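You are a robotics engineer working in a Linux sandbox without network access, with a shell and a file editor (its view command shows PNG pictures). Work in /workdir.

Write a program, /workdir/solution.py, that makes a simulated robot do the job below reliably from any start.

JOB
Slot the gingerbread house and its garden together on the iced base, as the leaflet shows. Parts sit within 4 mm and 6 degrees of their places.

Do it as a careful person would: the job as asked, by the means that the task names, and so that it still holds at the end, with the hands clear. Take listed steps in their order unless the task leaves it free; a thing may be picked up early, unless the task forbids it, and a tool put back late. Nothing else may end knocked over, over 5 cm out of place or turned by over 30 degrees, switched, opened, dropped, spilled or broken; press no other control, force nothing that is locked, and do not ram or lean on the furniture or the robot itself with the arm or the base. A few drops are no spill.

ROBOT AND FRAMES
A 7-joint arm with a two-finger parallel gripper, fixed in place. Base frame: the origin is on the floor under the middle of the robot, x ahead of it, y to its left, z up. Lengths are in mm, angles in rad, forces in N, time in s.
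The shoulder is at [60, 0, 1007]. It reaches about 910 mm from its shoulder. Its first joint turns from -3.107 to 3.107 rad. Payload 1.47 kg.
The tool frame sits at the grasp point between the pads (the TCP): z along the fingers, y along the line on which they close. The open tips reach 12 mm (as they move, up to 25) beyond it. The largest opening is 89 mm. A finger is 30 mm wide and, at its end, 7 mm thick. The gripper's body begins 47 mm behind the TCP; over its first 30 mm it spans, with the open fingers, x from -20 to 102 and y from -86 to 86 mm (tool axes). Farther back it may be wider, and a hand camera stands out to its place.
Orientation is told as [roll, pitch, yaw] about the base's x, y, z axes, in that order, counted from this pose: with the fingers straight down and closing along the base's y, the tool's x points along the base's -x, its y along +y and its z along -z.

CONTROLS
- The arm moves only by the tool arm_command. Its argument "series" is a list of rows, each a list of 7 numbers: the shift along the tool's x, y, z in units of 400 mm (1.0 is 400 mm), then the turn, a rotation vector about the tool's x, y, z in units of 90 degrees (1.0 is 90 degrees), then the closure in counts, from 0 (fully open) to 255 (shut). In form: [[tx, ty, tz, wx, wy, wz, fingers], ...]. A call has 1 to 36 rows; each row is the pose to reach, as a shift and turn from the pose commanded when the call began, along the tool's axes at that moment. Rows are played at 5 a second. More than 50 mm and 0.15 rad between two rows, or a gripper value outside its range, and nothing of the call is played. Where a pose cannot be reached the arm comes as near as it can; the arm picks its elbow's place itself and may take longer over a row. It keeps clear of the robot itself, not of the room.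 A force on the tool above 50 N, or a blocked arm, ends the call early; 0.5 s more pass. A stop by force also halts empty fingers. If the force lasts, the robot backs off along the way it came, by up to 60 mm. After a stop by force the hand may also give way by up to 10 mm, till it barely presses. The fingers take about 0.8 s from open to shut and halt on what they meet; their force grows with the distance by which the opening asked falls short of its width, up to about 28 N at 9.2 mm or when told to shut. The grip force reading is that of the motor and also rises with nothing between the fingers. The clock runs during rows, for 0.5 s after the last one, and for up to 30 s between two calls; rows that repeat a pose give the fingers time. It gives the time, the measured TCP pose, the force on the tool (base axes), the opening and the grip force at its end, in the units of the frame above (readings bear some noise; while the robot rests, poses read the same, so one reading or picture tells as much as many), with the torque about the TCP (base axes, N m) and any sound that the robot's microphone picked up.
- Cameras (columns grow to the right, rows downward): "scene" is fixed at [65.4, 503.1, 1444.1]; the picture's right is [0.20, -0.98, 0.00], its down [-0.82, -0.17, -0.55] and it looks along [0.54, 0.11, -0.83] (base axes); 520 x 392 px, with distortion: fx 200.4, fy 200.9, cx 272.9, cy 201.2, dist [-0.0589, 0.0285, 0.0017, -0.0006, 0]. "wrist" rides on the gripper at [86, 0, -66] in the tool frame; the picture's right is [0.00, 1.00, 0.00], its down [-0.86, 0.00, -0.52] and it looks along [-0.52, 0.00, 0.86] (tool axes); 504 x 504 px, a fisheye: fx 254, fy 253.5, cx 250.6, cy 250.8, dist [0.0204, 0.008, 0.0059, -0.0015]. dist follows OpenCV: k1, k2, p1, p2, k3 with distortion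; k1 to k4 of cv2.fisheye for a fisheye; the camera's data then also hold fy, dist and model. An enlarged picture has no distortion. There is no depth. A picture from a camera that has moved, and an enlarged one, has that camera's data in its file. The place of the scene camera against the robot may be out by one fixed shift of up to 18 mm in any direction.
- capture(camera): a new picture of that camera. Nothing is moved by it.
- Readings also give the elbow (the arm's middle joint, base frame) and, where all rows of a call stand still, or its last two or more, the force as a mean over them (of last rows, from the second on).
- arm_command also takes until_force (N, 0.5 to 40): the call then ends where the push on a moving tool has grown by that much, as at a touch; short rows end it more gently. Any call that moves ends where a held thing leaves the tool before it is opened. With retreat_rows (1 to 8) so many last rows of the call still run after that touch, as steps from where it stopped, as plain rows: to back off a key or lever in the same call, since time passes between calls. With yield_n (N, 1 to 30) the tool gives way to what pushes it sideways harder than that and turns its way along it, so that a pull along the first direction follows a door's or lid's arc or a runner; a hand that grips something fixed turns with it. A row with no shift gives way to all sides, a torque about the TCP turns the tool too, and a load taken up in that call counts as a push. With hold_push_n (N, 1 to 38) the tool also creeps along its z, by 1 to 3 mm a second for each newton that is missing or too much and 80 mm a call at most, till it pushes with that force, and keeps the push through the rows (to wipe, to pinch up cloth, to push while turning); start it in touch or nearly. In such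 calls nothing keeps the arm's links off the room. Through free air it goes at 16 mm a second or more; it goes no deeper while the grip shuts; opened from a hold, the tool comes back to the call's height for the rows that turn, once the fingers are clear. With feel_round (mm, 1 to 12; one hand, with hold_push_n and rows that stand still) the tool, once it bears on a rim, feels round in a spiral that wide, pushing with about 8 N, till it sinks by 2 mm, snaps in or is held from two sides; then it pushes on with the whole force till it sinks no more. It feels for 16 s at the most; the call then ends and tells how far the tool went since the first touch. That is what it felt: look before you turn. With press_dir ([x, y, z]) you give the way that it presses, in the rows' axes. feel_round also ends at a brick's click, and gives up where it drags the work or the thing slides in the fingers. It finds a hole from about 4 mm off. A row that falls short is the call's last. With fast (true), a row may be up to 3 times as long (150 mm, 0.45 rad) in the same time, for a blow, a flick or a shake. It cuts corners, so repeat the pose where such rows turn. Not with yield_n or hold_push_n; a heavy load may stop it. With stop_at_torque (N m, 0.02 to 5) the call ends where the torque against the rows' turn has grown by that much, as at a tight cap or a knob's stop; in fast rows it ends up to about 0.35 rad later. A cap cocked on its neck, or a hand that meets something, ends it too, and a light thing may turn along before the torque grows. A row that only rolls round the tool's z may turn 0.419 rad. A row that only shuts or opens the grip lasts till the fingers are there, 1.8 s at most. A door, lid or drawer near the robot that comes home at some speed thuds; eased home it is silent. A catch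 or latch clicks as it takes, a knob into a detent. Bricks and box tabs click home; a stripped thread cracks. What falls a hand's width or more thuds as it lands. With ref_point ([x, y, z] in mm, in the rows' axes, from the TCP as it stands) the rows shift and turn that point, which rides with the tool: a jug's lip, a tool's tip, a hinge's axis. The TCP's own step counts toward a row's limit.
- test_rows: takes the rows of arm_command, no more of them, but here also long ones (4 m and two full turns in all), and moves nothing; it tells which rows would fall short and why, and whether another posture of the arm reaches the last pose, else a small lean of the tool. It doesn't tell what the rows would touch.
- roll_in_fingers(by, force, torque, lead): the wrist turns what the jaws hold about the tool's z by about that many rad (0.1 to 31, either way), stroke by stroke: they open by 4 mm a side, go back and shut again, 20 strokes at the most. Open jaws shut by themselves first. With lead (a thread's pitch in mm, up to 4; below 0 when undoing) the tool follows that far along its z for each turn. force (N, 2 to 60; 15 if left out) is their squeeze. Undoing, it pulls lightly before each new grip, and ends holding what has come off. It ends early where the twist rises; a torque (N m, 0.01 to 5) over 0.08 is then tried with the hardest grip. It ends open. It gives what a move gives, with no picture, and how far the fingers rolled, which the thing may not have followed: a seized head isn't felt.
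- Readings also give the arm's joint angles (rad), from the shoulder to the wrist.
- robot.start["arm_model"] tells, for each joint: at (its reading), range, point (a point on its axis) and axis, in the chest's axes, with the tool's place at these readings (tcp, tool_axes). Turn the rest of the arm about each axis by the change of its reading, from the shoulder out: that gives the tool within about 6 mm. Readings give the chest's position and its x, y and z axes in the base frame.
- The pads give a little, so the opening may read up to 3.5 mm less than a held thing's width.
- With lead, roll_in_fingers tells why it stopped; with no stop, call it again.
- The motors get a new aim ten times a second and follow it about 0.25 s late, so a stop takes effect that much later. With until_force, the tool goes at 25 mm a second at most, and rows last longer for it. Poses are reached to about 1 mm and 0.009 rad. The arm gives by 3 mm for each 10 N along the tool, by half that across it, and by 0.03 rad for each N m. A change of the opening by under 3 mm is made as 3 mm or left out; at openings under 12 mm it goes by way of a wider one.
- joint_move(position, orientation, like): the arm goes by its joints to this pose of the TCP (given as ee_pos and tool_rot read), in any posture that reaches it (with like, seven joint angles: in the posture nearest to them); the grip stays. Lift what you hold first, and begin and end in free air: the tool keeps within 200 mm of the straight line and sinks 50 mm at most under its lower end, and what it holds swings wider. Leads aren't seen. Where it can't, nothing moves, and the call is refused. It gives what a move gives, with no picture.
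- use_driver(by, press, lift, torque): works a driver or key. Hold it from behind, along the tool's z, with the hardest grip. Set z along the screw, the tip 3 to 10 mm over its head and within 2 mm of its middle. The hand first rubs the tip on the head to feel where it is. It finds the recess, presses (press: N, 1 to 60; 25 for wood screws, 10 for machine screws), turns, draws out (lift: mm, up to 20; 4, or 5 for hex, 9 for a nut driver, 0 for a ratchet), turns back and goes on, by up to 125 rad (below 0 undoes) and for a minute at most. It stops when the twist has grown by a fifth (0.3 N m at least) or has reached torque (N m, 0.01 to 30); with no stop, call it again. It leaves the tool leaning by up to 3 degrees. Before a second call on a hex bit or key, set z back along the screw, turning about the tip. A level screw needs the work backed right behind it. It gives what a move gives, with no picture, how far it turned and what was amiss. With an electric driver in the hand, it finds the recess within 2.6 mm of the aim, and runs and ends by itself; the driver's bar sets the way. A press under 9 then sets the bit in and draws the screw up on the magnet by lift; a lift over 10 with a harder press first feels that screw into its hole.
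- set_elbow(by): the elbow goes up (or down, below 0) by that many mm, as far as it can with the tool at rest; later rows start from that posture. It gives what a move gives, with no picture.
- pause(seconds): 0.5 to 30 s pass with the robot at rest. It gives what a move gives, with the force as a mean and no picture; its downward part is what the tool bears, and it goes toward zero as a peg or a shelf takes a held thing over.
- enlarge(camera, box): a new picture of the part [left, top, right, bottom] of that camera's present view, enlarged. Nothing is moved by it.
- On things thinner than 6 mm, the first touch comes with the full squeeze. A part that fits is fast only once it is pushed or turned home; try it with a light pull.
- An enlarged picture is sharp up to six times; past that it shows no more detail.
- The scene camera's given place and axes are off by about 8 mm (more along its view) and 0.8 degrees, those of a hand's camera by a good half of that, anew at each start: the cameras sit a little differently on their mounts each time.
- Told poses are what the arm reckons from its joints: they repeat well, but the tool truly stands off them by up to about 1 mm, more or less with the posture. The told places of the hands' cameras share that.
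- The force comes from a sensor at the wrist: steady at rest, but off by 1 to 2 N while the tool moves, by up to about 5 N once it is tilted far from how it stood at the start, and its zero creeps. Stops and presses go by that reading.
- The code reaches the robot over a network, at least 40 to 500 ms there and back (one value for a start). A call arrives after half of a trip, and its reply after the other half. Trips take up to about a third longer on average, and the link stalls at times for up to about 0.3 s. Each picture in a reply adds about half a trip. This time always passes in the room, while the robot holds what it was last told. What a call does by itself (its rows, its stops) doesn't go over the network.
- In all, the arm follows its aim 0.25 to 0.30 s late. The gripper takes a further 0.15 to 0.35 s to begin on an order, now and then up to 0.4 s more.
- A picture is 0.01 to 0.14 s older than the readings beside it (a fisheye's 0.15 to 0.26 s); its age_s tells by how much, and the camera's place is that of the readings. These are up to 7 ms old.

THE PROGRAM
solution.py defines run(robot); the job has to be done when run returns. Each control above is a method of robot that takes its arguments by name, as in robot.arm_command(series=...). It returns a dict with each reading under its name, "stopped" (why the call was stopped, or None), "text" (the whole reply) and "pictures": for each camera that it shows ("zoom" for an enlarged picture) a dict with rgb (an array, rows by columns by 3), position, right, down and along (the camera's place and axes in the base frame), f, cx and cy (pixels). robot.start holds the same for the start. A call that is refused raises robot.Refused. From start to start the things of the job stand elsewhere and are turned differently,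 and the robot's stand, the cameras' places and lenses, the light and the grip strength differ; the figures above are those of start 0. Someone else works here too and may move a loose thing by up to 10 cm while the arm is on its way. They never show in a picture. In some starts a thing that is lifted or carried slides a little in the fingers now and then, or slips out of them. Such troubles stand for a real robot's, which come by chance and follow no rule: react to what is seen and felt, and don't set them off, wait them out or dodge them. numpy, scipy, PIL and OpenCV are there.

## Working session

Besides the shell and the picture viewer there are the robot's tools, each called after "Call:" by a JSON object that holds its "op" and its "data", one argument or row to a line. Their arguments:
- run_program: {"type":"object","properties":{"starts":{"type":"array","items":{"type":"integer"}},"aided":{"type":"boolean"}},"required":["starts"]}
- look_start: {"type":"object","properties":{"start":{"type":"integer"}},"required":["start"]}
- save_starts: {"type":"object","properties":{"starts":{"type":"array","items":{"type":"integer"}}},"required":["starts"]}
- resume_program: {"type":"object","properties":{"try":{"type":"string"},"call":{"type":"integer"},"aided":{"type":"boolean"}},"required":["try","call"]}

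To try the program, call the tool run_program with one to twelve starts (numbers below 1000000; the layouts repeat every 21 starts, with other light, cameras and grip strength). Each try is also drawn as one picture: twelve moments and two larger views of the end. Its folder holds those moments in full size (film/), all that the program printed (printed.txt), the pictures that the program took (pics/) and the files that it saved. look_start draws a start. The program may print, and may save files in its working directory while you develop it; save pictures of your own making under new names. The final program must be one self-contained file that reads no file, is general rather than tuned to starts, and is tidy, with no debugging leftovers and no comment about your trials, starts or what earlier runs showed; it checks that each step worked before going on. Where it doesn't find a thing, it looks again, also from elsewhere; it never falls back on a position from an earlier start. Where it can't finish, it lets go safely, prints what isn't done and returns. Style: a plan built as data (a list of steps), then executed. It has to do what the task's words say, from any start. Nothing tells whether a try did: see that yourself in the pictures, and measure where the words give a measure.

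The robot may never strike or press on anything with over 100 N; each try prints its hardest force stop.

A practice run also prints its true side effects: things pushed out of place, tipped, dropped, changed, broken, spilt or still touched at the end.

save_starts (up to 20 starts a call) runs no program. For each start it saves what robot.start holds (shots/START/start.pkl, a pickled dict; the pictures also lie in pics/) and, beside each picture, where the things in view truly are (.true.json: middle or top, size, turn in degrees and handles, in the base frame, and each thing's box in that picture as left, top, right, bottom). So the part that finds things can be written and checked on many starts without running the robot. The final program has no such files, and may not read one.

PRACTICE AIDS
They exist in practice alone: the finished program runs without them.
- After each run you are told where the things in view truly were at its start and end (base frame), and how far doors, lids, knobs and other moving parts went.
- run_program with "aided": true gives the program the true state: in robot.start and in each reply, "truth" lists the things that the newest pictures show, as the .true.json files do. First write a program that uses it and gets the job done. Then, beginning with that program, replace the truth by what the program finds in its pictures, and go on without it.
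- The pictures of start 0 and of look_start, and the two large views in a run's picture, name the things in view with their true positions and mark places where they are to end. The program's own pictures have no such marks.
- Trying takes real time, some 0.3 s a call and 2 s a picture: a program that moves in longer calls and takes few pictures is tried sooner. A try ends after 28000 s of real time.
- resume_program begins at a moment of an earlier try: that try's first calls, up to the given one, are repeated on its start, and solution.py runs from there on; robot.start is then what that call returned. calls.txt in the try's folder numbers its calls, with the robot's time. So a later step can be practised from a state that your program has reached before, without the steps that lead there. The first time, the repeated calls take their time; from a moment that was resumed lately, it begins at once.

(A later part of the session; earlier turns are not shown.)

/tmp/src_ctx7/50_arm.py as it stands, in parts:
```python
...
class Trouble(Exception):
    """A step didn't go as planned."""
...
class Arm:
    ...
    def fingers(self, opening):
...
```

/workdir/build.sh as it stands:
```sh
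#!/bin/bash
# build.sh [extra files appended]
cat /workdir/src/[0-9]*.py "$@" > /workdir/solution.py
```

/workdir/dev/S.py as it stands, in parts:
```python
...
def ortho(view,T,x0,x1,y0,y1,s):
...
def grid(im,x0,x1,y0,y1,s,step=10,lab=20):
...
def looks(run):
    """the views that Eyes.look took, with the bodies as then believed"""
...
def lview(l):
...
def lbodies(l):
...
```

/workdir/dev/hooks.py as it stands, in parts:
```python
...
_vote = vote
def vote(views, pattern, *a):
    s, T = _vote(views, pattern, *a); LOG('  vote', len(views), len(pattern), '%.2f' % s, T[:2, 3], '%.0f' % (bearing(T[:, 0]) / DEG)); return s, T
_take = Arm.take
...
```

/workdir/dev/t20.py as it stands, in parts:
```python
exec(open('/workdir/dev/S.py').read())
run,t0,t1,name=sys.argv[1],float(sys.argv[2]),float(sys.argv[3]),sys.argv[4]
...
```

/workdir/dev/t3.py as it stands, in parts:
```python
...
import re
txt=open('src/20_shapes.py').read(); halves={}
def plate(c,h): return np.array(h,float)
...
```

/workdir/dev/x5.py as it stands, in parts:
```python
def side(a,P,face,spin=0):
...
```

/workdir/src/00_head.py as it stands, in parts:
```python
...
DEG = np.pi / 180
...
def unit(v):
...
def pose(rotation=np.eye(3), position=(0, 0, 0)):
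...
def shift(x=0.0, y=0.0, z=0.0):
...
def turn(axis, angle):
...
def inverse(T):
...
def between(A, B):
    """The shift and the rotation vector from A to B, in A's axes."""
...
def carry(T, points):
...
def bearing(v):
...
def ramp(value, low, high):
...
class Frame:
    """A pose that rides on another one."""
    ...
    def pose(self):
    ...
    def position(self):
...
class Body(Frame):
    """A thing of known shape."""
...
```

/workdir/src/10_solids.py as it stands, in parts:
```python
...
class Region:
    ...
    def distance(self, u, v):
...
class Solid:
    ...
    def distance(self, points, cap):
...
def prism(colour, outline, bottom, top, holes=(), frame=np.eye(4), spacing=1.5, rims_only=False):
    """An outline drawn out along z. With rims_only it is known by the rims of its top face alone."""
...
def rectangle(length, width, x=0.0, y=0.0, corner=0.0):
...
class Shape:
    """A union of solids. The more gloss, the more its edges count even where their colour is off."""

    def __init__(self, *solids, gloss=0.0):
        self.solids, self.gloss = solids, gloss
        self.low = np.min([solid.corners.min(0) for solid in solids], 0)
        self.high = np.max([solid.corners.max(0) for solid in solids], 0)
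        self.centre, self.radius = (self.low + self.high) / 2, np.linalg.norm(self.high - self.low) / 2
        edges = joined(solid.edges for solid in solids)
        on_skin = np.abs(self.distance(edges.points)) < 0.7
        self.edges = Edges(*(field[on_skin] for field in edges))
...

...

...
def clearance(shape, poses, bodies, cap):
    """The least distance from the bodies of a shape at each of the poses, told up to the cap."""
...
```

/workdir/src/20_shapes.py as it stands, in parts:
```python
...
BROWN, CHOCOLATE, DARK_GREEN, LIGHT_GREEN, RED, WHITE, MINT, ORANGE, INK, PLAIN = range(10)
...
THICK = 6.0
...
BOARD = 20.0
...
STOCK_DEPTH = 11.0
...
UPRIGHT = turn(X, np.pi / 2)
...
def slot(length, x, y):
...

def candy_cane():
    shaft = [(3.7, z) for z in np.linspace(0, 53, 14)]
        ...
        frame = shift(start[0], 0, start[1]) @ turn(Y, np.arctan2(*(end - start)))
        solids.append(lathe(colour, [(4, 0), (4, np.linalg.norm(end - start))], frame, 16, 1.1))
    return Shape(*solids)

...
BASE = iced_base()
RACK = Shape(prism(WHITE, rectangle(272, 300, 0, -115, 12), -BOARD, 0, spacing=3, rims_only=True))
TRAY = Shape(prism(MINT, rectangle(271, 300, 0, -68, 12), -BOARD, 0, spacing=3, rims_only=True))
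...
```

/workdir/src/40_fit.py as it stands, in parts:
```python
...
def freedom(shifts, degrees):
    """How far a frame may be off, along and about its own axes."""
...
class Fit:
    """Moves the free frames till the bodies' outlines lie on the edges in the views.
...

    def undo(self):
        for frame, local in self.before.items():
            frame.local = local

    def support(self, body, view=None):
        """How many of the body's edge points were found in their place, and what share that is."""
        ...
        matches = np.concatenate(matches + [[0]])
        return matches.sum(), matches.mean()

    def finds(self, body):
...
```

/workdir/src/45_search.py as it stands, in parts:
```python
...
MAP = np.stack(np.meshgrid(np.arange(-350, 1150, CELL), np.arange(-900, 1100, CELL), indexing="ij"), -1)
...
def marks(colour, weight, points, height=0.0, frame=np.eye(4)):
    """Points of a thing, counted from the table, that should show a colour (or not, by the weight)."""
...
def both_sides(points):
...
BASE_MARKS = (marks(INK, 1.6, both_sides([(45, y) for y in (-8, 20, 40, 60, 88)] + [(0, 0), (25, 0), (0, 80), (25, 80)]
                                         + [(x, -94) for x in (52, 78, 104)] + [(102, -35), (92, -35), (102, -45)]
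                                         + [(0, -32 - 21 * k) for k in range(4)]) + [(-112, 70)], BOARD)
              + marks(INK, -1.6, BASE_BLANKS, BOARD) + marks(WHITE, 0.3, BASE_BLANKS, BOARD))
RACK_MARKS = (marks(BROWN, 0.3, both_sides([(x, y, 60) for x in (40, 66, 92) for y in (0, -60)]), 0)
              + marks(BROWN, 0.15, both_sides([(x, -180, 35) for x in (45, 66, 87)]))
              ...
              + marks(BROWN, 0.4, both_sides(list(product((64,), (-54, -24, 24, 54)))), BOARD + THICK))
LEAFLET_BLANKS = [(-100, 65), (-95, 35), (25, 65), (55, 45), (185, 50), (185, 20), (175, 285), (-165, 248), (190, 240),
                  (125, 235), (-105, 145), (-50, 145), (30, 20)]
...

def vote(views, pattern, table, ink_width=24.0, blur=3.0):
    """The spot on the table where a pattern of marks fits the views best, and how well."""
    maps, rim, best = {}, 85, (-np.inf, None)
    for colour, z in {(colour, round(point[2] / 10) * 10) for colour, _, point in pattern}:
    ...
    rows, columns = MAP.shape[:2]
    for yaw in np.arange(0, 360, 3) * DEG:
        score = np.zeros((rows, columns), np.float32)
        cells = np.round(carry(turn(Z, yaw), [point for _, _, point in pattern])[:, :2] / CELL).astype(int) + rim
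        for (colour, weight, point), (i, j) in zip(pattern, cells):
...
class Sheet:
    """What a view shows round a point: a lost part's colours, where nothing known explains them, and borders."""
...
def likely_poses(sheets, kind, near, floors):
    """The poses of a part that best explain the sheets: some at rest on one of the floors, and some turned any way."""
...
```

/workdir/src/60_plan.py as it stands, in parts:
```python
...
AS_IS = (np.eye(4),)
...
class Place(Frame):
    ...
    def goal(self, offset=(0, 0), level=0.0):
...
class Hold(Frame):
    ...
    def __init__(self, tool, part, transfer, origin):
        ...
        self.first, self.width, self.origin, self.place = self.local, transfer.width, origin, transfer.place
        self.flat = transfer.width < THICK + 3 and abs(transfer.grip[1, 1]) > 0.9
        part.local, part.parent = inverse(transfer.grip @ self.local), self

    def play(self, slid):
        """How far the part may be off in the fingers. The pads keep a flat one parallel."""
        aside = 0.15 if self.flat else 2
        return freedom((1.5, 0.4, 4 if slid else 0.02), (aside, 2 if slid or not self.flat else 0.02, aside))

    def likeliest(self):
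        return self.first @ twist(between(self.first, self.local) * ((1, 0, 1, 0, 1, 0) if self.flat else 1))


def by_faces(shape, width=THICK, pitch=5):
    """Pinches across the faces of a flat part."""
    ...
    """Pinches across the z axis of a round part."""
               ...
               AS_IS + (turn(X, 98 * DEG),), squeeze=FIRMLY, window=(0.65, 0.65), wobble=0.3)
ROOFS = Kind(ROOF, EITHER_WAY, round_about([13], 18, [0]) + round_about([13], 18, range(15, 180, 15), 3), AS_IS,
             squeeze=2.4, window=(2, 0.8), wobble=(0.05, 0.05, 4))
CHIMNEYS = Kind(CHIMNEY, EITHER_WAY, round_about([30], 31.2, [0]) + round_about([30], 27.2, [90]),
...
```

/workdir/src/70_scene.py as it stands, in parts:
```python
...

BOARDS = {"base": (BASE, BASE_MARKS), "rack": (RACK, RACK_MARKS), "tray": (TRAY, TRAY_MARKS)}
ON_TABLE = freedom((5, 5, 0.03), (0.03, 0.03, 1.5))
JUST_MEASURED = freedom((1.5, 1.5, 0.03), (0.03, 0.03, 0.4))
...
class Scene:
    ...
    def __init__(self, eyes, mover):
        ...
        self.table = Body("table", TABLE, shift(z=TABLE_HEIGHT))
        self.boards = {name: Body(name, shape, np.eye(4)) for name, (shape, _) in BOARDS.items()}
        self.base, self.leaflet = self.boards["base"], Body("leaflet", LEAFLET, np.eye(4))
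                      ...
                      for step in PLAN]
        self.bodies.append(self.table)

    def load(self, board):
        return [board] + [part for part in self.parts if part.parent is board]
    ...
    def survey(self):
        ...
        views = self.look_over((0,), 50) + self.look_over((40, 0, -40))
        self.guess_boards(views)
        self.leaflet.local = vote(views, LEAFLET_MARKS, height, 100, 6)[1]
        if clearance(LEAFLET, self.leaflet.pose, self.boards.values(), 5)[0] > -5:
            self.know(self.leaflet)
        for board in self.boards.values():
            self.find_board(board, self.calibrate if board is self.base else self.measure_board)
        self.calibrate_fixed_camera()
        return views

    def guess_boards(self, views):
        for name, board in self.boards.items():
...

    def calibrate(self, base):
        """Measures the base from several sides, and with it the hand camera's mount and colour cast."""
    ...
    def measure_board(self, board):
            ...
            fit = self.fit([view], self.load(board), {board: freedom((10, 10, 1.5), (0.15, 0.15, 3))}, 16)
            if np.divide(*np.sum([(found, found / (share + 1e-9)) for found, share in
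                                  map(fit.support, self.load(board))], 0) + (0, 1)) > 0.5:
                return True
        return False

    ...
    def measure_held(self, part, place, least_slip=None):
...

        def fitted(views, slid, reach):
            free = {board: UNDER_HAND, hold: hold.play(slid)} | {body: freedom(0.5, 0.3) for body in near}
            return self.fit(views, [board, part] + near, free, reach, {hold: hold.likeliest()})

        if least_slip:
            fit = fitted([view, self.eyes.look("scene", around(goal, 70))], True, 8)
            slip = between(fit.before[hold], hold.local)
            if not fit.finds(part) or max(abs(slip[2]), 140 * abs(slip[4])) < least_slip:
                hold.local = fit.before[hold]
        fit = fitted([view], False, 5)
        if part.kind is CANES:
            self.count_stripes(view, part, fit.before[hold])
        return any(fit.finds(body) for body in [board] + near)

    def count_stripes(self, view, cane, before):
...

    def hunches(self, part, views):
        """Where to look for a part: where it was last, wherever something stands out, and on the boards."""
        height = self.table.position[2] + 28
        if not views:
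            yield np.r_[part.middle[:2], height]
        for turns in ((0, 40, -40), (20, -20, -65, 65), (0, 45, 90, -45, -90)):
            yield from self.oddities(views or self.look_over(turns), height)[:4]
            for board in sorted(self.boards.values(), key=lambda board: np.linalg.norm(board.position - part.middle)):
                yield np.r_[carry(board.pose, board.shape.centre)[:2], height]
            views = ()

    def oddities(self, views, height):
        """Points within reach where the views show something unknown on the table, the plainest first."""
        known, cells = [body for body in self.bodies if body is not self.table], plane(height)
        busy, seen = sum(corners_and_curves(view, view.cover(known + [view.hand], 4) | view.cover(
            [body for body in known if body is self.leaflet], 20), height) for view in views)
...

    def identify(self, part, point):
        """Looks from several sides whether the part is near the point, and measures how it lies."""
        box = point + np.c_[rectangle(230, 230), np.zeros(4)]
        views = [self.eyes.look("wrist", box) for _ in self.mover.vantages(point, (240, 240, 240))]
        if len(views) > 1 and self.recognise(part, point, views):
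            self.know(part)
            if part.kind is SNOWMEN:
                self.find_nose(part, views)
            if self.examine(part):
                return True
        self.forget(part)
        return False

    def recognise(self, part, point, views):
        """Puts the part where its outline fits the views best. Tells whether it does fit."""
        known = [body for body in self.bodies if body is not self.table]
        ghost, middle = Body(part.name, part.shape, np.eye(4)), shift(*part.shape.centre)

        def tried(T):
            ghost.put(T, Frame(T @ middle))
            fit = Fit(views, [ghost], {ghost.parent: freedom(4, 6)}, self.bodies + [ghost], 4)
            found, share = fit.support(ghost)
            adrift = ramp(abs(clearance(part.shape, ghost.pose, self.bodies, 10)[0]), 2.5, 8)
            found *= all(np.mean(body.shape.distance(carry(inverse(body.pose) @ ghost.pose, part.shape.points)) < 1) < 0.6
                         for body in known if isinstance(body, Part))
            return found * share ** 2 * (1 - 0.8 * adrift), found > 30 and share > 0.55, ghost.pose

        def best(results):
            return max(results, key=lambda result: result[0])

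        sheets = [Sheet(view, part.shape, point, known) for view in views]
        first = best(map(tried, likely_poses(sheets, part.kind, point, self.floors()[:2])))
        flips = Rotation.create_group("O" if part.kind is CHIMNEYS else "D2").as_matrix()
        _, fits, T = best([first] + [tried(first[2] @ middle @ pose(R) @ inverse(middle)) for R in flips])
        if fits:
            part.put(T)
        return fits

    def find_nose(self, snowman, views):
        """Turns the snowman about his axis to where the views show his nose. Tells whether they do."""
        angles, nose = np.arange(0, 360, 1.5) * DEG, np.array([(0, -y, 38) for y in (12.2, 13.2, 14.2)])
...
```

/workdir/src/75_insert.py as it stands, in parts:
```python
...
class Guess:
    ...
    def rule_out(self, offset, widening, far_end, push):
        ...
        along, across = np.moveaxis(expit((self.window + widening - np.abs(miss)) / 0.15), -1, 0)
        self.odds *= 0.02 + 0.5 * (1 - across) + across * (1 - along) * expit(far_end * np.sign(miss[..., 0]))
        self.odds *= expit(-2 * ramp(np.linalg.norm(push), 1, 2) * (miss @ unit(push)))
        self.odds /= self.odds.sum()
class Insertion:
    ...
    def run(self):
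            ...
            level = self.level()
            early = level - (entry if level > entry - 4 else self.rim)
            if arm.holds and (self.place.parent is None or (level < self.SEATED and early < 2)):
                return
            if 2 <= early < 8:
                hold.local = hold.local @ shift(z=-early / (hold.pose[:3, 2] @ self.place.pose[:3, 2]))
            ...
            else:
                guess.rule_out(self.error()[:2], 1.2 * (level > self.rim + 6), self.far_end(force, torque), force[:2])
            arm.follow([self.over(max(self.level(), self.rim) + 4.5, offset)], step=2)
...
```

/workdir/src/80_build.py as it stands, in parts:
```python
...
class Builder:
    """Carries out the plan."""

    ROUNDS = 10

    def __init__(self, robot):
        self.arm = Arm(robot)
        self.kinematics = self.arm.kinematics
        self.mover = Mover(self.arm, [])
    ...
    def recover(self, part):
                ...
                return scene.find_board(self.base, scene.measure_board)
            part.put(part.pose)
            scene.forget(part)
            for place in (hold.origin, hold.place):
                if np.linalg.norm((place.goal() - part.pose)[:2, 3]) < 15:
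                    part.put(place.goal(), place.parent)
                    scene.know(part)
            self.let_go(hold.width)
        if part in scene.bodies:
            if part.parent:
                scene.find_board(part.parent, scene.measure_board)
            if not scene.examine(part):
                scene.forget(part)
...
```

View /workdir/v/a.png

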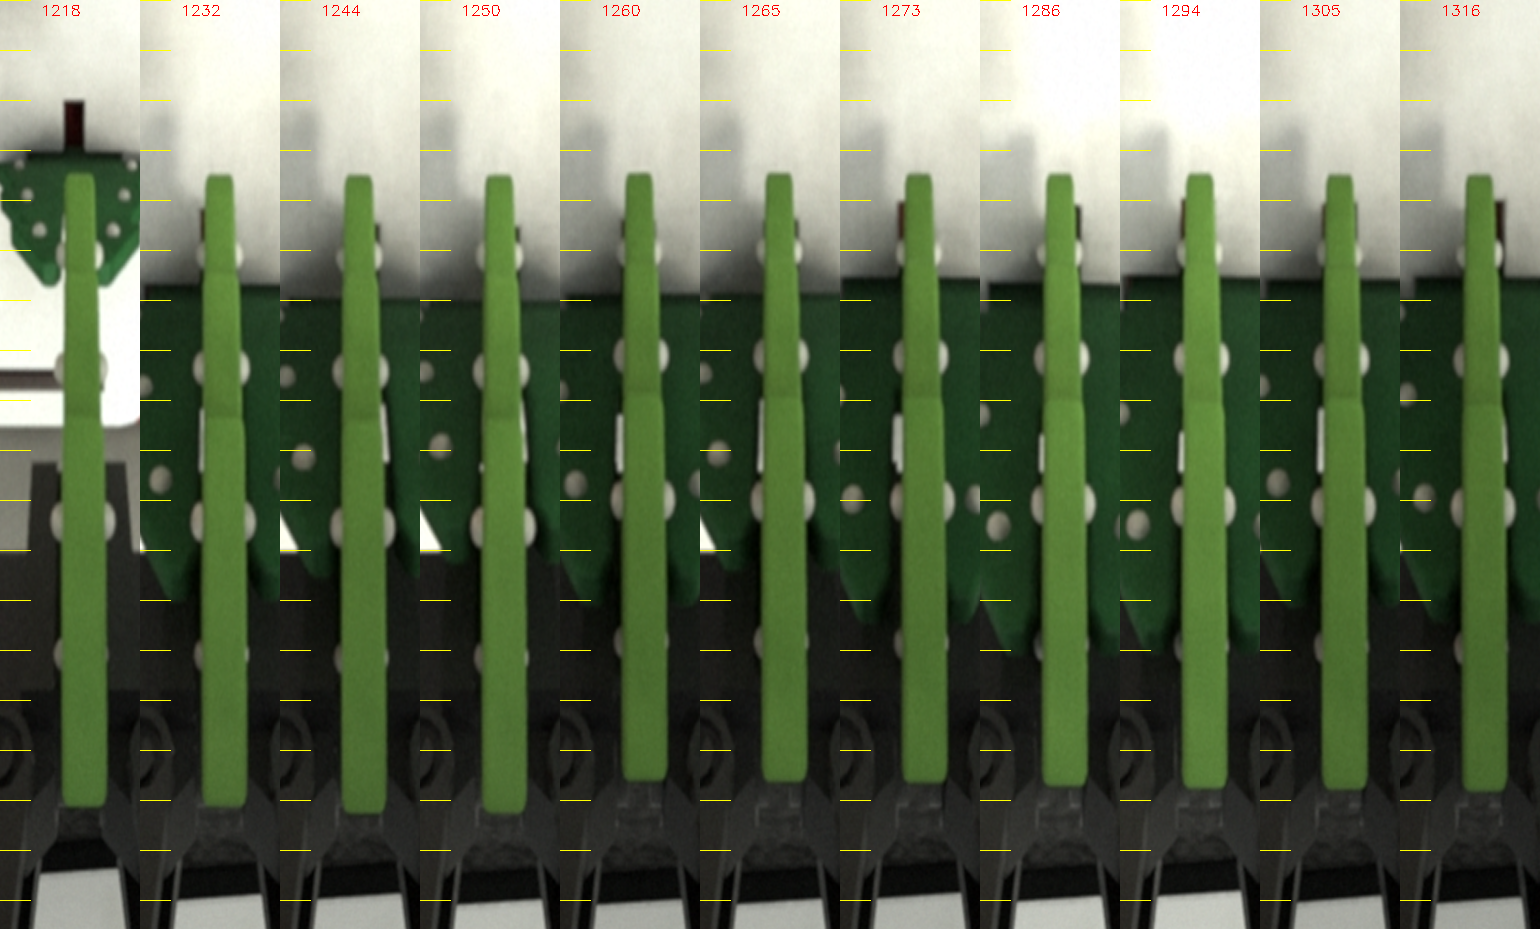

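```bash
cd /workdir; python3 - <<'E'
import sys; sys.path.insert(0,'/workdir/dev'); from ed import sub
# cane clarity
sub('10_solids.py','''    """A union of solids. The more gloss, the more its edges count even where their colour is off."""

    def __init__(self, *solids, gloss=0.0):
        self.solids, self.gloss = solids, gloss
''','''    """A union of solids.

    gloss: how much its edges count even where their colour is off
    clarity: the share of its outline that pictures bring out
    """

    def __init__(self, *solids, gloss=0.0, clarity=1.0):
        self.solids, self.gloss, self.clarity = solids, gloss, clarity
''')
sub('20_shapes.py','''np.linalg.norm(end - start))], frame, 16, 1.1))
    return Shape(*solids)''','''np.linalg.norm(end - start))], frame, 16, 1.1))
    return Shape(*solids, clarity=0.55)''')
sub('40_fit.py','''        return matches.sum(), matches.mean()
''','''        return matches.sum(), matches.mean() / body.shape.clarity
''')
# rack with slots
sub('20_shapes.py','''def candy_cane():''','''def parts_rack():
    holes = [slot(30, 0, -235)] + [slot(length, side * x, y) for side in (-1, 1) for length, x, y in (
        (120, 66, 0), (112, 66, -60), (30, 34, -120), (30, 100, -120), (70, 66, -180))]
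    outline = rectangle(272, 300, 0, -115, 12)
    return Shape(prism(WHITE, outline, -STOCK_DEPTH, 0, holes, spacing=3, rims_only=True),
                 prism(PLAIN, outline, -BOARD, -STOCK_DEPTH, spacing=8))


def candy_cane():''')
sub('20_shapes.py','RACK = Shape(prism(WHITE, rectangle(272, 300, 0, -115, 12), -BOARD, 0, spacing=3, rims_only=True))','RACK = parts_rack()')
# marks
s=open('/workdir/src/45_search.py').read()
a=s.index('RACK_MARKS = '); b=s.index('LEAFLET_BLANKS')
s=s[:a]+'''RACK_BLANKS = both_sides(list(product((20, 66, 110), (-30, -90, -150, -210))) + [(60, -240), (115, -240)])
RACK_MARKS = (marks(INK, 1.6, both_sides(list(product((20, 66, 112), (0, -60)))
                                         + [(34, -120), (100, -120), (45, -180), (87, -180), (0, -235)]), BOARD)
              + marks(INK, -1.6, RACK_BLANKS, BOARD) + marks(WHITE, 0.3, RACK_BLANKS, BOARD))
FULL_RACK_MARKS = (marks(BROWN, 0.3, both_sides([(x, y, 60) for x in (40, 66, 92) for y in (0, -60)]), 0)
                   + marks(BROWN, 0.15, both_sides([(x, -180, 35) for x in (45, 66, 87)]))
                   + marks(DARK_GREEN, 0.3, [(x + dx, -120, 35) for x in (-100, -34) for dx in (-10, 10)])
                   + marks(LIGHT_GREEN, 0.3, [(x + dx, -120, 35) for x in (100, 34) for dx in (-10, 10)])
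                   + marks(WHITE, 0.1, both_sides([(0, -180), (60, -240), (115, -240), (120, -200)]), BOARD))
TRAY_MARKS = (marks(MINT, 0.6, both_sides([(125, y) for y in (70, 0, -80, -150, -205)] + [(0, 70), (0, 0), (60, -205)]),
                    BOARD)
              + marks(MINT, -0.6, both_sides([(150, y) for y in (60, -70, -200)] + [(90, 98), (90, -234)]), BOARD))
FULL_TRAY_MARKS = (TRAY_MARKS + marks(MINT, -0.4, both_sides(list(product((30, 98), (-48, 0, 48)))), BOARD)
                   + marks(BROWN, 0.4, both_sides(list(product((64,), (-54, -24, 24, 54)))), BOARD + THICK))
'''+s[b:]
open('/workdir/src/45_search.py','w').write(s)
sub('45_search.py','''def vote(views, pattern, table, ink_width=24.0, blur=3.0):
    """The spot on the table where a pattern of marks fits the views best, and how well."""
''','''def vote(views, pattern, table, ink_width=24.0, blur=3.0, near=None):
    """The spot on the table, anywhere or near a pose, where a pattern of marks fits the views best, and how well."""
''')
sub('45_search.py','''    for yaw in np.arange(0, 360, 3) * DEG:
        score = np.zeros((rows, columns), np.float32)
''','''    yaws, beyond = np.arange(0, 360, 3) * DEG, np.zeros((rows, columns), bool)
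    if near is not None:
        yaws, beyond = bearing(near[:, 0]) + np.arange(-30, 31, 2) * DEG, np.linalg.norm(MAP - near[:2, 3], axis=2) > 160
    for yaw in yaws:
        score = -np.float32(beyond)
''')
sub('70_scene.py','''BOARDS = {"base": (BASE, BASE_MARKS), "rack": (RACK, RACK_MARKS), "tray": (TRAY, TRAY_MARKS)}
''','''# Each board's shape, its marks while nothing has been taken from it, and those that last.
BOARDS = {"base": (BASE, BASE_MARKS, BASE_MARKS), "rack": (RACK, FULL_RACK_MARKS, RACK_MARKS),
          "tray": (TRAY, FULL_TRAY_MARKS, TRAY_MARKS)}
''')
sub('70_scene.py','for name, (shape, _) in BOARDS.items()}','for name, (shape, *_) in BOARDS.items()}')
sub('70_scene.py','''        self.bodies.append(self.table)
''','''        self.bodies.append(self.table)
        self.surveyed = False
''')
sub('70_scene.py','''        self.guess_boards(views)
        self.leaflet''','''        for board in self.boards.values():
            self.guess_board(board, views)
            self.know(*self.load(board))
        self.leaflet''')
sub('70_scene.py','''        self.calibrate_fixed_camera()
        return views
''','''        self.calibrate_fixed_camera()
        self.surveyed = True
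        return views
''')
s=open('/workdir/src/70_scene.py').read()
a=s.index('    def guess_boards'); b=s.index('    def calibrate(self')
s=s[:a]+'''    def guess_board(self, board, views):
        _, at_first, lasting = BOARDS[board.name]
        pattern, near = (lasting, board.pose) if self.surveyed else (at_first, None)
        board.local = vote(views, pattern, self.table.position[2], near=near)[1] @ shift(z=BOARD)

    def find_board(self, board, measure):
        """Measures a board where it should be; if it isn't there, looks for it, farther round each time."""
        last = board.local
        for turns in ((), (0, 40, -40), (80, 20, -20, -80), (120, 60, -60, -120)):
            if turns:
                self.guess_board(board, self.look_over(turns))
            if measure(board):
                return
            board.local = last
        raise Trouble(f"the {board.name} isn't to be seen")

'''+s[b:]
open('/workdir/src/70_scene.py','w').write(s)
sub('70_scene.py','''            if np.divide(*np.sum([(found, found / (share + 1e-9)) for found, share in
                                  map(fit.support, self.load(board))], 0) + (0, 1)) > 0.5:
                return True
''','''            found, shares = np.array([fit.support(body) for body in self.load(board)]).T
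            if (found[0] > 80 and shares[0] > 0.65) or found.sum() > 0.5 * (found / (shares + 1e-9)).sum() + 20:
                return True
''')
# held parts
sub('60_plan.py','''        self.flat = transfer.width < THICK + 3 and abs(transfer.grip[1, 1]) > 0.9
''','''        self.flat, self.measured = transfer.width < THICK + 3 and abs(transfer.grip[1, 1]) > 0.9, False
''')
sub('60_plan.py','''        """How far the part may be off in the fingers. The pads keep a flat one parallel."""
        aside = 0.15 if self.flat else 2
        return freedom((1.5, 0.4, 4 if slid else 0.02), (aside, 2 if slid or not self.flat else 0.02, aside))
''','''        """How far the part may be off in the fingers.

        The pads keep a flat one parallel. It may have been taken off centre, and later a touch may turn it.
        """
        if not self.flat:
            return freedom((1.5, 0.4, 4 if slid else 0.02), 2)
        along, deep, turned = (1.5, 4, 2) if slid else (0.1, 0.1, 1.5) if self.measured else (1.5, 0.5, 0.2)
        return freedom((along, 0.4, deep), (0.15, turned, 0.15))
''')
sub('70_scene.py','''        def fitted(views, slid, reach):
            free = {board: UNDER_HAND, hold: hold.play(slid)} | {body: freedom(0.5, 0.3) for body in near}
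            return self.fit(views, [board, part] + near, free, reach, {hold: hold.likeliest()})
''','''        def fitted(views, slid, reach):
            free = {board: UNDER_HAND, hold: hold.play(slid)} | {body: freedom(0.5, 0.3) for body in near}
            fit = self.fit(views, [board, part] + near, free, reach, {hold: hold.likeliest()})
            found = any(fit.finds(body) for body in [board] + near)
            fit.undo(near if found else free)
            return fit, found
''')
sub('70_scene.py','''            fit = fitted([view, self.eyes.look("scene", around(goal, 70))], True, 8)''','''            fit, _ = fitted([view, self.eyes.look("scene", around(goal, 70))], True, 8)''')
sub('70_scene.py','''        fit = fitted([view], False, 5)
        if part.kind is CANES:
            self.count_stripes(view, part, fit.before[hold])
        return any(fit.finds(body) for body in [board] + near)
''','''        fit, found = fitted([view], False, 5)
        if part.kind is CANES:
            self.count_stripes(view, part, fit.before[hold])
        hold.measured |= found
        return found
''')
sub('40_fit.py','''    def undo(self):
        for frame, local in self.before.items():
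            frame.local = local
''','''    def undo(self, frames=None):
        for frame in self.free if frames is None else frames:
            frame.local = self.before[frame]
''')
sub('60_plan.py','round_about([13], 18, range(15, 180, 15), 3), AS_IS,\n             squeeze=2.4','round_about([13], 18, range(15, 180, 15), 9), AS_IS,\n             squeeze=2.0')
sub('75_insert.py','self.odds *= 0.02 + 0.5','self.odds *= 0.05 + 0.5')
sub('75_insert.py','ramp(np.linalg.norm(push), 1, 2)','ramp(np.linalg.norm(push), 0.6, 1.6)')
sub('75_insert.py','''            early = level - (entry if level > entry - 4 else self.rim)
''','''            met = entry if level > entry - 4 else self.rim
            early = level - met
''')
sub('75_insert.py','if 2 <= early < 8:','if 2 <= early < 8 and np.hypot(*force[:2]) < 0.7:')
sub('75_insert.py','1.2 * (level > self.rim + 6)','1.2 * (met > self.rim)')
# search
s=open('/workdir/src/70_scene.py').read()
a=s.index('    def hunches'); b=s.index('    def oddities')
s=s[:a]+'''    def hunches(self, part, views):
        """Where to look for a part: wherever something stands out, and on the boards.

        With no views to start from, the part was seen before, and the search spreads from there.
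        """
        height, last = self.table.position[2] + 28, None if views else part.middle[:2]
        if not views:
            yield np.r_[last, height]
        for turns in ((0, 40, -40), (20, -20, -65, 65), (0, 45, 90, -45, -90)):
            points = list(self.oddities(views or self.look_over(turns), height)[:4])
            points += [np.r_[carry(board.pose, board.shape.centre)[:2], height] for board in self.boards.values()]
            yield from points if last is None else sorted(points, key=lambda point: np.linalg.norm(point[:2] - last))
            views = ()

'''+s[b:]
a=s.index('    def identify'); b=s.index('    def find_nose')
s=s[:a]+'''    def identify(self, part, point):
        """Looks from several sides whether the part is near the point, and measures how it lies.

        Where something like it shows, but not how it lies, it looks again, at that thing's side.
        """
        views = []
        for count in (3, 2, 2):
            box, vantages = point + np.c_[rectangle(230, 230), np.zeros(4)], self.mover.vantages(
                point, [240] * count, part if views else None)
            views = views[-2:] + [self.eyes.look("wrist", box) for _ in vantages]
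            likely, fits = self.recognise(part, point, views) if len(views) > 1 else (False, False)
            if fits:
                self.know(part)
                if part.kind is SNOWMEN:
                    self.find_nose(part, views)
                if self.examine(part):
                    return True
                self.forget(part)
            if not (likely or fits):
                return False
            point = part.middle
        return False

    def recognise(self, part, point, views):
        """Tells whether the views show something like the part, and whether its outline fits; if so, puts it there."""
        known = [body for body in self.bodies if body is not self.table]
        ghost, middle = Body(part.name, part.shape, np.eye(4)), shift(*part.shape.centre)

        def tried(T):
            ghost.put(T, Frame(T @ middle))
            fit = Fit(views, [ghost], {ghost.parent: freedom(4, 6)}, self.bodies + [ghost], 4)
            found, share = fit.support(ghost)
            adrift = ramp(abs(clearance(part.shape, ghost.pose, self.bodies, 10)[0]), 2.5, 8)
            found *= all(np.mean(body.shape.distance(carry(inverse(body.pose) @ ghost.pose, part.shape.points)) < 1) < 0.6
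                         for body in known if isinstance(body, Part))
            return found * share ** 2 * (1 - 0.8 * adrift), found > 30 and share > 0.55, ghost.pose

        def best(results):
            return max(results, key=lambda result: result[0])

        sheets = [Sheet(view, part.shape, point, known) for view in views]
        poses = np.array(likely_poses(sheets, part.kind, point, self.floors()[:2]))
        agreement = sum(sheet.agreement(poses) for sheet in sheets)
        first = best(map(tried, poses))
        flips = Rotation.create_group("O" if part.kind is CHIMNEYS else "D2").as_matrix()
        _, fits, T = best([first] + [tried(first[2] @ middle @ pose(R) @ inverse(middle)) for R in flips])
        likely = agreement.max() > 0.3
        if fits or likely:
            part.put(T if fits else poses[agreement.argmax()])
        return likely, fits

'''+s[b:]
open('/workdir/src/70_scene.py','w').write(s)
sub('80_build.py','''            part.put(part.pose)
            scene.forget(part)
            for place in (hold.origin, hold.place):
                if np.linalg.norm((place.goal() - part.pose)[:2, 3]) < 15:
                    part.put(place.goal(), place.parent)
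                    scene.know(part)
            self.let_go(hold.width)
''','''            part.put(part.pose)
            scene.forget(part)
            back, on = ((place.goal() - part.pose)[:3, 3] * (1, 1, 0) for place in (hold.origin, hold.place))
            if min(np.linalg.norm(back), np.linalg.norm(on)) < 15:
                place = hold.place if np.linalg.norm(on) < 15 else hold.origin
                part.put(place.goal(), place.parent)
                scene.know(part)
            else:
                part.put(shift(*unit(back) * min(np.linalg.norm(back), self.OVERRUN)) @ part.pose)
            self.let_go(hold.width)
''')
sub('80_build.py','''    """Carries out the plan."""

    ROUNDS = 10
''','''    """Carries out the plan.

    The arm goes on for about the overrun before a drop is felt.
    """

    ROUNDS, OVERRUN = 10, 70.0
''')
E
sed -i 's/^def vote(views, pattern, \*a):/def vote(views, pattern, *a, **k):/; s/s, T = _vote(views, pattern, \*a);/s, T = _vote(views, pattern, *a, **k);/' dev/hooks.py
cat > dev/t21.py <<'E'
exec(open('/workdir/dev/S.py').read())
for run in ('026_start8','026_start4'):
    L=looks(run); B0=lbodies([l for l in L if l['t']>1300][0])
    ks=[k for k,l in enumerate(L) if l['cam']=='wrist' and 'zoom' not in l['file'] and l['t']>690][:9]
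    print([L[k]['t'] for k in ks])
    for g in (ks[:3],ks[3:7]):
        views=[lview(L[k]) for k in g]
        for n,(sh,a,b) in BOARDS.items():
            T=B0[n].pose; near=shift(60,-70)@T@turn(Z,0.2)
            s,V=vote(views,b,740,near=near); print(run,n,'%.2f'%s,between(T,V@shift(z=20))*[1,1,1,1/DEG,1/DEG,1/DEG])
E
python3 dev/t21.py
```

```text
[1373.1, 1375.6, 1378.8, 1397.0, 1399.4, 1401.1, 1404.1, 1428.6, 1430.5]
026_start8 base 0.57 [-0.56  2.6  -0.89  0.05 -0.   -0.54]
026_start8 rack 0.78 [ 5.6   1.01  0.48  0.01 -0.   -0.54]
026_start8 tray 0.56 [-3.74 -0.33  0.48 -0.    0.   -0.54]
026_start8 base 0.58 [ 2.67  0.24 -0.9   0.05 -0.   -0.54]
026_start8 rack 0.76 [ 5.6   1.01  0.48  0.01 -0.   -0.54]
026_start8 tray 0.54 [ 1.91 -5.99  0.48 -0.    0.   -0.54]
[708.7, 710.7, 713.1, 897.0, 899.3, 901.1, 905.4, 1101.5, 1103.6]
026_start4 base 0.72 [ 1.07  0.55 -0.98 -0.06  0.03 -0.54]
026_start4 rack 0.88 [-0.4   1.64  0.15 -0.01 -0.    1.46]
026_start4 tray 0.59 [-0.2   2.58  0.14  0.   -0.   -0.54]
026_start4 base 0.69 [-2.93  0.42 -0.98 -0.06  0.03  1.46]
026_start4 rack 0.85 [-4.35  1.02  0.15 -0.01 -0.   -0.54]
026_start4 tray 0.59 [-0.2   2.58  0.14  0.   -0.   -0.54]
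```

```bash
cd /workdir; cat > dev/x16.py <<'E'

def _build(self):
    self.prepare(); P=self.scene.parts
    for k in ORDER: self.achieve(P[k])
    for k in ORDER: self.inspect(P[k])
Builder.build=_build
E
echo "ORDER=(13,14,15,16,9,11)" >> dev/x16.py; ./build.sh dev/_state.py dev/hooks.py dev/x16.py
```

```text
(no output)
```

Call:
{"op": "resume_program", "data": {
  "try": "026_start8",
  "call": 38,
  "aided": true
}}

```text
start 8: the program ran to its end; ended at 660 s after 363 calls; force stops 0; side effects: none; picture: runs/029_start8/film.png
truly, at the start (base frame, mm): iced house base middle [530.0, 199.0, 750.0], turned -53.0 degrees; gingerbread side wall middle [385.0, 606.0, 780.0], turned -57.0 degrees; gingerbread gable middle [435.0, 639.0, 803.0], turned -57.0 degrees; dark tree half middle [316.0, 602.0, 782.0], turned -57.0 degrees; light tree half middle [389.0, 489.0, 787.0], turned -57.0 degrees; gingerbread fence middle [284.0, 540.0, 767.0], turned -57.0 degrees; gingerbread roof panel middle [752.0, 79.0, 772.0], turned -45.0 degrees; candy cane middle [657.0, 15.0, 782.0], turned -45.0 degrees; gingerbread side wall middle [457.0, 495.0, 780.0], turned -57.0 degrees; gingerbread gable middle [507.0, 528.0, 803.0], turned -57.0 degrees; dark tree half middle [352.0, 546.0, 782.0], turned -57.0 degrees; light tree half middle [425.0, 434.0, 787.0], turned -57.0 degrees; gingerbread fence middle [356.0, 430.0, 767.0], turned -57.0 degrees; gingerbread roof panel middle [843.0, -11.0, 772.0], turned -45.0 degrees; candy cane middle [699.0, -28.0, 782.0], turned -45.0 degrees; chocolate door middle [274.0, 455.0, 773.0], turned -57.0 degrees
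truly, at the end (base frame, mm): iced house base middle [531.0, 199.0, 750.0], turned -53.0 degrees; gingerbread side wall middle [385.0, 606.0, 780.0], turned -57.0 degrees; gingerbread gable middle [435.0, 639.0, 803.0], turned -57.0 degrees; dark tree half middle [316.0, 602.0, 782.0], turned -57.0 degrees; light tree half middle [389.0, 489.0, 787.0], turned -57.0 degrees; gingerbread fence middle [284.0, 540.0, 767.0], turned -57.0 degrees; gingerbread roof panel middle [752.0, 79.0, 772.0], turned -45.0 degrees; candy cane middle [457.0, 199.0, 784.0], turned 128.0 degrees; gingerbread side wall middle [457.0, 495.0, 780.0], turned -57.0 degrees; gingerbread gable middle [507.0, 528.0, 803.0], turned -57.0 degrees; dark tree half middle [352.0, 546.0, 782.0], turned -57.0 degrees; light tree half middle [425.0, 434.0, 787.0], turned -57.0 degrees; gingerbread fence middle [356.0, 430.0, 767.0], turned -57.0 degrees; gingerbread roof panel middle [843.0, -11.0, 772.0], turned -45.0 degrees; candy cane middle [699.0, -28.0, 782.0], turned -45.0 degrees; chocolate door middle [274.0, 455.0, 773.0], turned -57.0 degrees
Stopped: the left candy cane can't be put in its place.
Not in place: left side wall, right side wall, door, back gable, front gable, snowman, left roof panel, right roof panel, chimney, left dark tree half, right dark tree half, left light tree half, right light tree half, left candy cane, right candy cane, left fence, right fence.
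```

```bash
cd /workdir; grep -v '^ *[0-9.]* \{8\}' runs/029_start8/dev.log | grep -vE "route" | cut -c1-170 | head -90
```

```text
  95.2 MOVE left candy cane
  95.2   grip (array([ 8.,  0., 51.]), array([-1. ,  0. , -0.2]), 'lean 8 10 cost 2.6', 'w', np.float64(8.0), 'to', array([-34., -58.,  -9.])) 2.5s
 107.9   fit001 0.6s tray 178/0.88 left_roof_panel 303/0.85 right_roof_panel 186/0.68 chimney 64/0.44 left_candy_cane 119/0.62 right_candy_cane 105/0.59
 107.9   measured True TRUE [-1.6  0.3  1.9] yaw -0.1 tilt 2
 110.1   fit002 0.4s tray 16/0.38 left_roof_panel 106/0.76 right_roof_panel 1/0.04 chimney 51/0.82 left_candy_cane 175/1.00 right_candy_cane 124/0.87
 110.1   measured True TRUE [-3.1 -0.   1.8] yaw -0.8 tilt 2
 113.8   guarded True None [0.1, -0.1, -0.2]
 115.2   closed 8.1 F 27.8 joints [-0.15  0.58  0.23  1.79 -0.35  0.7  -2.08]
 125.6   fit003 0.6s base 1264/0.84 left_candy_cane 88/1.14
 125.6   fit004 0.2s base 445/0.85 left_candy_cane 73/1.11
 125.6   fit005 0.1s left_candy_cane 75/1.12
 125.6   fit006 0.1s left_candy_cane 75/1.12
 125.6   fit007 0.1s left_candy_cane 75/1.12
 125.6   fit008 0.1s left_candy_cane 75/1.12
 125.6   fit009 0.1s left_candy_cane 75/1.12
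 125.6   held [-1.32 -0.75 27.03 -0.39 -0.19 -0.34] IH [-0.2 -0.1 -0.   0.  -0.1 -0. ] w 8.1 TRUE [-2.1 -0.4  2.1] yaw 0.8 tilt 0
 129.6   guarded True [-0.43  0.05 13.46  0.12  0.04  0.15] [-0.3, 0.3, 0.2]
 129.6   fit010 0.2s base 372/0.83 left_candy_cane 75/1.12
 129.6   fit011 0.1s left_candy_cane 76/1.13
 129.6   fit012 0.1s left_candy_cane 75/1.13
 129.6   fit013 0.1s left_candy_cane 74/1.11
 129.6   fit014 0.1s left_candy_cane 76/1.13
 129.6   fit015 0.1s left_candy_cane 77/1.14
 129.6   held [-0.64 -0.24 13.62  0.04  0.09  0.11] IH [-0.3 -0.1 -0.   0.  -0.1  0. ] w 8.1 TRUE [-2.6 -0.   1.7] yaw 0.3 tilt 0
 137.6   PROBE [0. 0.] at [-0.38 -0.67  7.02 -0.07  0.09  0.09] F [1.07 0.57 4.1 ] end 0.1
 139.3   fit016 0.2s base 374/0.82 left_candy_cane 74/1.11
 139.3   fit017 0.1s left_candy_cane 73/1.10
 139.3   fit018 0.1s left_candy_cane 73/1.10
 139.3   fit019 0.1s left_candy_cane 73/1.10
 139.3   fit020 0.1s left_candy_cane 73/1.10
 139.3   fit021 0.1s left_candy_cane 73/1.10
 139.3   held [ 0.2   0.3  12.72  0.26 -0.4  -0.4 ] IH [-0.2 -0.1 -0.   0.  -0.2  0. ] w 8.1 TRUE [-1.6 -0.1  1.6] yaw -0.1 tilt 0
 141.7   settle [ 0.2   0.4  13.39  0.1   0.11 -0.2 ]
 147.7   PROBE [0.4 0.1] at [ 0.36  0.25  7.09  0.1   0.11 -0.09] F [0.63 0.65 1.9 ] end -0.2
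 149.5   fit022 0.6s base 1152/0.85 left_candy_cane 90/1.16
 149.5   fit023 0.2s base 366/0.82 left_candy_cane 73/1.11
 149.5   fit024 0.1s left_candy_cane 73/1.11
 149.5   fit025 0.1s left_candy_cane 72/1.10
 149.5   fit026 0.1s left_candy_cane 73/1.11
 149.5   fit027 0.1s left_candy_cane 72/1.10
 149.5   fit028 0.1s left_candy_cane 73/1.11
 149.5   held [ 0.95 -0.41 13.25  0.15 -0.02  0.32] IH [-0.1 -0.1  0.   0.  -0.2  0. ] w 8.1 TRUE [-2.4  0.3  2.1] yaw 0.1 tilt 0
 152.5   settle [ 0.93 -0.49 13.37  0.15  0.1   0.43]
 154.1   settle [ 1.15 -0.59 13.52 -0.36 -0.19 -0.06]
 155.7   settle [ 0.67  0.69 13.45  0.1  -0.02  0.02]
 166.0   STOP stopped in row 11: the force on the tool changed by as much as was ask [-0.2, 0.3, 0.8] w 8.1
 166.0   guarded False [ 1.15 -0.04 -1.33  0.1   0.1   0.02] [-0.2, 0.3, 0.8]
 166.0   PROBE [1.1 0.1] at [ 1.15 -0.04 -1.33  0.1   0.1   0.02] F [0.14 0.02 0.7 ] end -0.1
 171.6   fit029 0.5s base 1046/0.92 left_candy_cane 438/1.14
 171.6   examined True [-0.1 -0.  -0.2 -1.   5.1  1.3] TRUE [-1.5 -0.7  0.6] yaw -0.8 tilt 6
 181.0   fit030 0.7s base 1679/0.94 left_candy_cane 464/1.16
 181.0   examined True [-0.2  0.3 -0.  -0.5  5.2  2.7] TRUE [-0.4 -0.4  0.5] yaw -2.3 tilt 6
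 181.0   grip (array([ 8.,  0., 51.]), array([-1. ,  0. , -0.2]), 'lean 5 10 cost 2.5', 'w', np.float64(8.0), 'to', array([-34., -58.,  -9.])) 0.1s
 190.1   fit031 0.4s base 1032/0.91 left_candy_cane 107/0.54
 190.1   measured True TRUE [-1.2 -1.1  0.5] yaw -2.3 tilt 6
 192.1   fit032 0.2s base 452/0.87 left_candy_cane 178/0.99
 192.1   measured True TRUE [-1.8 -0.7  0.3] yaw -0.7 tilt 6
 195.5   guarded True None [0.0, 0.0, 0.0]
 196.7   closed 8.1 F 27.9 joints [0.26 0.2  0.18 2.34 0.09 0.62 1.25]
 199.9   fit033 0.6s base 1231/0.84 left_candy_cane 90/1.18
 199.9   fit034 0.2s base 422/0.86 left_candy_cane 73/1.11
 199.9   fit035 0.1s left_candy_cane 72/1.10
 199.9   fit036 0.1s left_candy_cane 72/1.10
 199.9   fit037 0.1s left_candy_cane 72/1.10
 199.9   fit038 0.1s left_candy_cane 72/1.10
 199.9   fit039 0.1s left_candy_cane 72/1.10
 199.9   held [ 0.23 -0.09 26.25  0.2  -0.13  0.14] IH [ 0.3 -0.1  0.   0.  -0.  -0. ] w 8.1 TRUE [-1.5  0.1  0.9] yaw 0.3 tilt 1
 203.9   guarded True [ 0.49  0.08 14.05  0.2  -0.13  0.14] [0.1, 0.2, 0.1]
 203.9   fit040 0.2s base 366/0.81 left_candy_cane 72/1.10
 203.9   fit041 0.1s left_candy_cane 72/1.11
 203.9   fit042 0.1s left_candy_cane 72/1.11
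 203.9   fit043 0.1s left_candy_cane 72/1.11
 203.9   fit044 0.1s left_candy_cane 72/1.10
 203.9   fit045 0.1s left_candy_cane 72/1.10
 203.9   held [ 0.28 -0.16 14.28  0.2  -0.11  0.11] IH [ 0.3 -0.1  0.   0.  -0.  -0. ] w 8.1 TRUE [-1.9 -0.1  1.2] yaw 0.3 tilt 1
 210.6   PROBE [0. 0.] at [-0.38 -0.52  7.41  0.03  0.17  0.19] F [1.29 0.53 2.3 ] end 0.0
 212.4   fit046 0.2s base 381/0.84 left_candy_cane 73/1.10
 212.4   fit047 0.1s left_candy_cane 73/1.10
 212.4   fit048 0.1s left_candy_cane 73/1.10
 212.4   fit049 0.1s left_candy_cane 73/1.10
 212.4   fit050 0.1s left_candy_cane 73/1.10
 212.4   fit051 0.1s left_candy_cane 73/1.10
 212.4   held [-0.69  0.09 13.57 -0.04  0.31  0.14] IH [ 0.3 -0.1  0.   0.  -0.1 -0. ] w 8.1 TRUE [-1.2 -0.4  1. ] yaw 0.3 tilt 1
 214.7   settle [ 0.3   0.56 13.23  0.19 -0.03 -0.11]
 224.6   STOP stopped in row 10: the force on the tool changed by as much as was ask [0.1, 0.2, 0.3] w 8.1
 224.6   guarded False [ 0.62 -0.49 -0.75 -0.54  0.14 -0.07] [0.1, 0.2, 0.3]
 224.6   PROBE [0.5 0.1] at [ 0.62 -0.49 -0.75 -0.54  0.14 -0.07] F [-0.12 -0.16  0.3 ] end -0.0
 230.2   fit052 0.6s base 1033/0.91 left_candy_cane 433/1.14
 230.2   examined True [-0.1 -0.1 -0.2  1.1  5.   0.3] TRUE [-1.3 -0.6  0.5] yaw 0.2 tilt 6
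 239.7   fit053 0.7s base 1684/0.96 left_candy_cane 463/1.16
```

```bash
cd /workdir; grep -E "examined|PROBE" runs/029_start8/dev.log | cut -c1-130 | tail -32; python3 - <<'E'
exec(open('/workdir/dev/S.py').read())
L=looks('029_start8'); ims=[]
for l in [l for l in L if 170<l['t']<182][:3]:
    v=lview(l); B=lbodies(L[L.index(l) if False else [k for k,x in enumerate(L) if x is l][0]+1])
    T=B['base'].pose@PLAN[13].place@UPRIGHT; s=9
    im=grid(ortho(v,T,-15,35,-3,75,s),-15,35,-3,75,s,5,10); ims.append(im)
cv2.imwrite('v/a.png',np.hstack(ims))
E
```

```text
 171.6   examined True [-0.1 -0.  -0.2 -1.   5.1  1.3] TRUE [-1.5 -0.7  0.6] yaw -0.8 tilt 6
 181.0   examined True [-0.2  0.3 -0.  -0.5  5.2  2.7] TRUE [-0.4 -0.4  0.5] yaw -2.3 tilt 6
 210.6   PROBE [0. 0.] at [-0.38 -0.52  7.41  0.03  0.17  0.19] F [1.29 0.53 2.3 ] end 0.0
 224.6   PROBE [0.5 0.1] at [ 0.62 -0.49 -0.75 -0.54  0.14 -0.07] F [-0.12 -0.16  0.3 ] end -0.0
 230.2   examined True [-0.1 -0.1 -0.2  1.1  5.   0.3] TRUE [-1.3 -0.6  0.5] yaw 0.2 tilt 6
 239.7   examined True [-0.2  0.2 -0.   1.8  5.2  3.1] TRUE [-0.4 -0.9  0.6] yaw -2.7 tilt 6
 274.5   PROBE [0. 0.] at [ 0.12  0.24 -0.59  0.1   0.05 -0.36] F [0.48 0.13 1.2 ] end 0.0
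 280.3   examined True [-0.1  0.4 -0.2  0.3  5.   0.3] TRUE [-1.3 -0.1  0.6] yaw -0.9 tilt 6
 289.9   examined True [-0.2  0.7 -0.   0.9  5.2  2.1] TRUE [-0.5 -0.1  0.5] yaw -2.7 tilt 6
 320.7   PROBE [0. 0.] at [0.28 0.11 7.36 0.25 0.05 0.04] F [ 1.05 -0.43  1.6 ] end 0.0
 333.2   PROBE [ 0.9 -0.2] at [ 0.72 -0.31 -0.65 -0.13 -0.06 -0.08] F [0.03 0.36 1.2 ] end -0.0
 339.1   examined True [-0.1 -0.2 -0.2 -0.   5.   0.6] TRUE [-1.1  0.3  0.6] yaw -1.1 tilt 6
 348.6   examined True [-0.2  0.2 -0.   0.6  5.2  2.6] TRUE [-0.2  0.3  0.5] yaw -3.2 tilt 6
 382.0   PROBE [0. 0.] at [ 0.14 -0.29 -0.62  0.01 -0.1   0.  ] F [ 0.08 -0.06  0.8 ] end -0.0
 387.6   examined True [-0.1 -0.3 -0.2  0.4  5.   0.7] TRUE [-1.  -0.8  0.6] yaw -0.3 tilt 6
 397.1   examined True [-0.2  0.1 -0.   1.1  5.2  3. ] TRUE [ 0.  -0.8  0.6] yaw -2.7 tilt 6
 431.5   PROBE [0. 0.] at [-0.31 -0.4   0.32  0.07  0.07 -0.02] F [-0.02  0.14  1.  ] end -0.0
 437.1   examined True [-0.1 -0.2 -0.2  0.4  5.   0.2] TRUE [-0.9 -0.8  0.6] yaw -0.8 tilt 6
 446.5   examined True [-0.2  0.1  0.   1.1  5.2  2.6] TRUE [-0.1 -0.7  0.5] yaw -3.2 tilt 6
 480.6   PROBE [0. 0.] at [ 0.28 -0.39 -0.61 -0.2   0.06  0.12] F [0.28 0.04 0.3 ] end -0.4
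 486.6   examined True [-0.2  0.  -0.1 -0.1  5.1  0.6] TRUE [-0.9  0.1  0.5] yaw -1.1 tilt 6
 496.0   examined True [-0.2  0.4 -0.   0.5  5.2  2.7] TRUE [-0.3  0.2  0.5] yaw -3.4 tilt 6
 529.0   PROBE [0. 0.] at [ 0.16 -0.2  -0.5   0.1   0.06 -0.17] F [0.1 0.3 0.7] end -0.1
 534.6   examined True [-0.1 -0.2 -0.2  0.8  5.   0.4] TRUE [-0.6 -0.9  0.7] yaw 0.1 tilt 6
 544.0   examined True [-0.2  0.1 -0.   1.5  5.2  2.8] TRUE [-0.1 -0.6  0.6] yaw -2.4 tilt 6
 579.2   PROBE [0. 0.] at [-0.04 -0.08 -0.69 -0.14  0.19 -0.07] F [0.56 0.07 1.1 ] end 0.1
 584.7   examined True [-0.1  0.1 -0.2  0.1  5.   0.8] TRUE [-1.1  0.1  0.6] yaw -0.3 tilt 6
 594.2   examined True [-0.2  0.5 -0.   0.8  5.2  2.9] TRUE [0.  0.  0.6] yaw -2.5 tilt 6
 625.0   PROBE [0. 0.] at [ 0.14 -0.52  7.38 -0.18  0.15 -0.3 ] F [1.65 1.   3.7 ] end 0.1
 639.1   PROBE [0.5 0.3] at [ 0.42  0.4  -0.85  0.02  0.17  0.02] F [-0.11  0.34  1.1 ] end 0.1
 644.7   examined True [-0.1  0.5 -0.2  0.4  5.   0.9] TRUE [-0.8 -0.1  0.6] yaw -0.4 tilt 6
 654.1   examined True [-0.2  0.9 -0.1  1.1  5.2  2.8] TRUE [-0.3 -0.6  0.6] yaw -2.5 tilt 6
```

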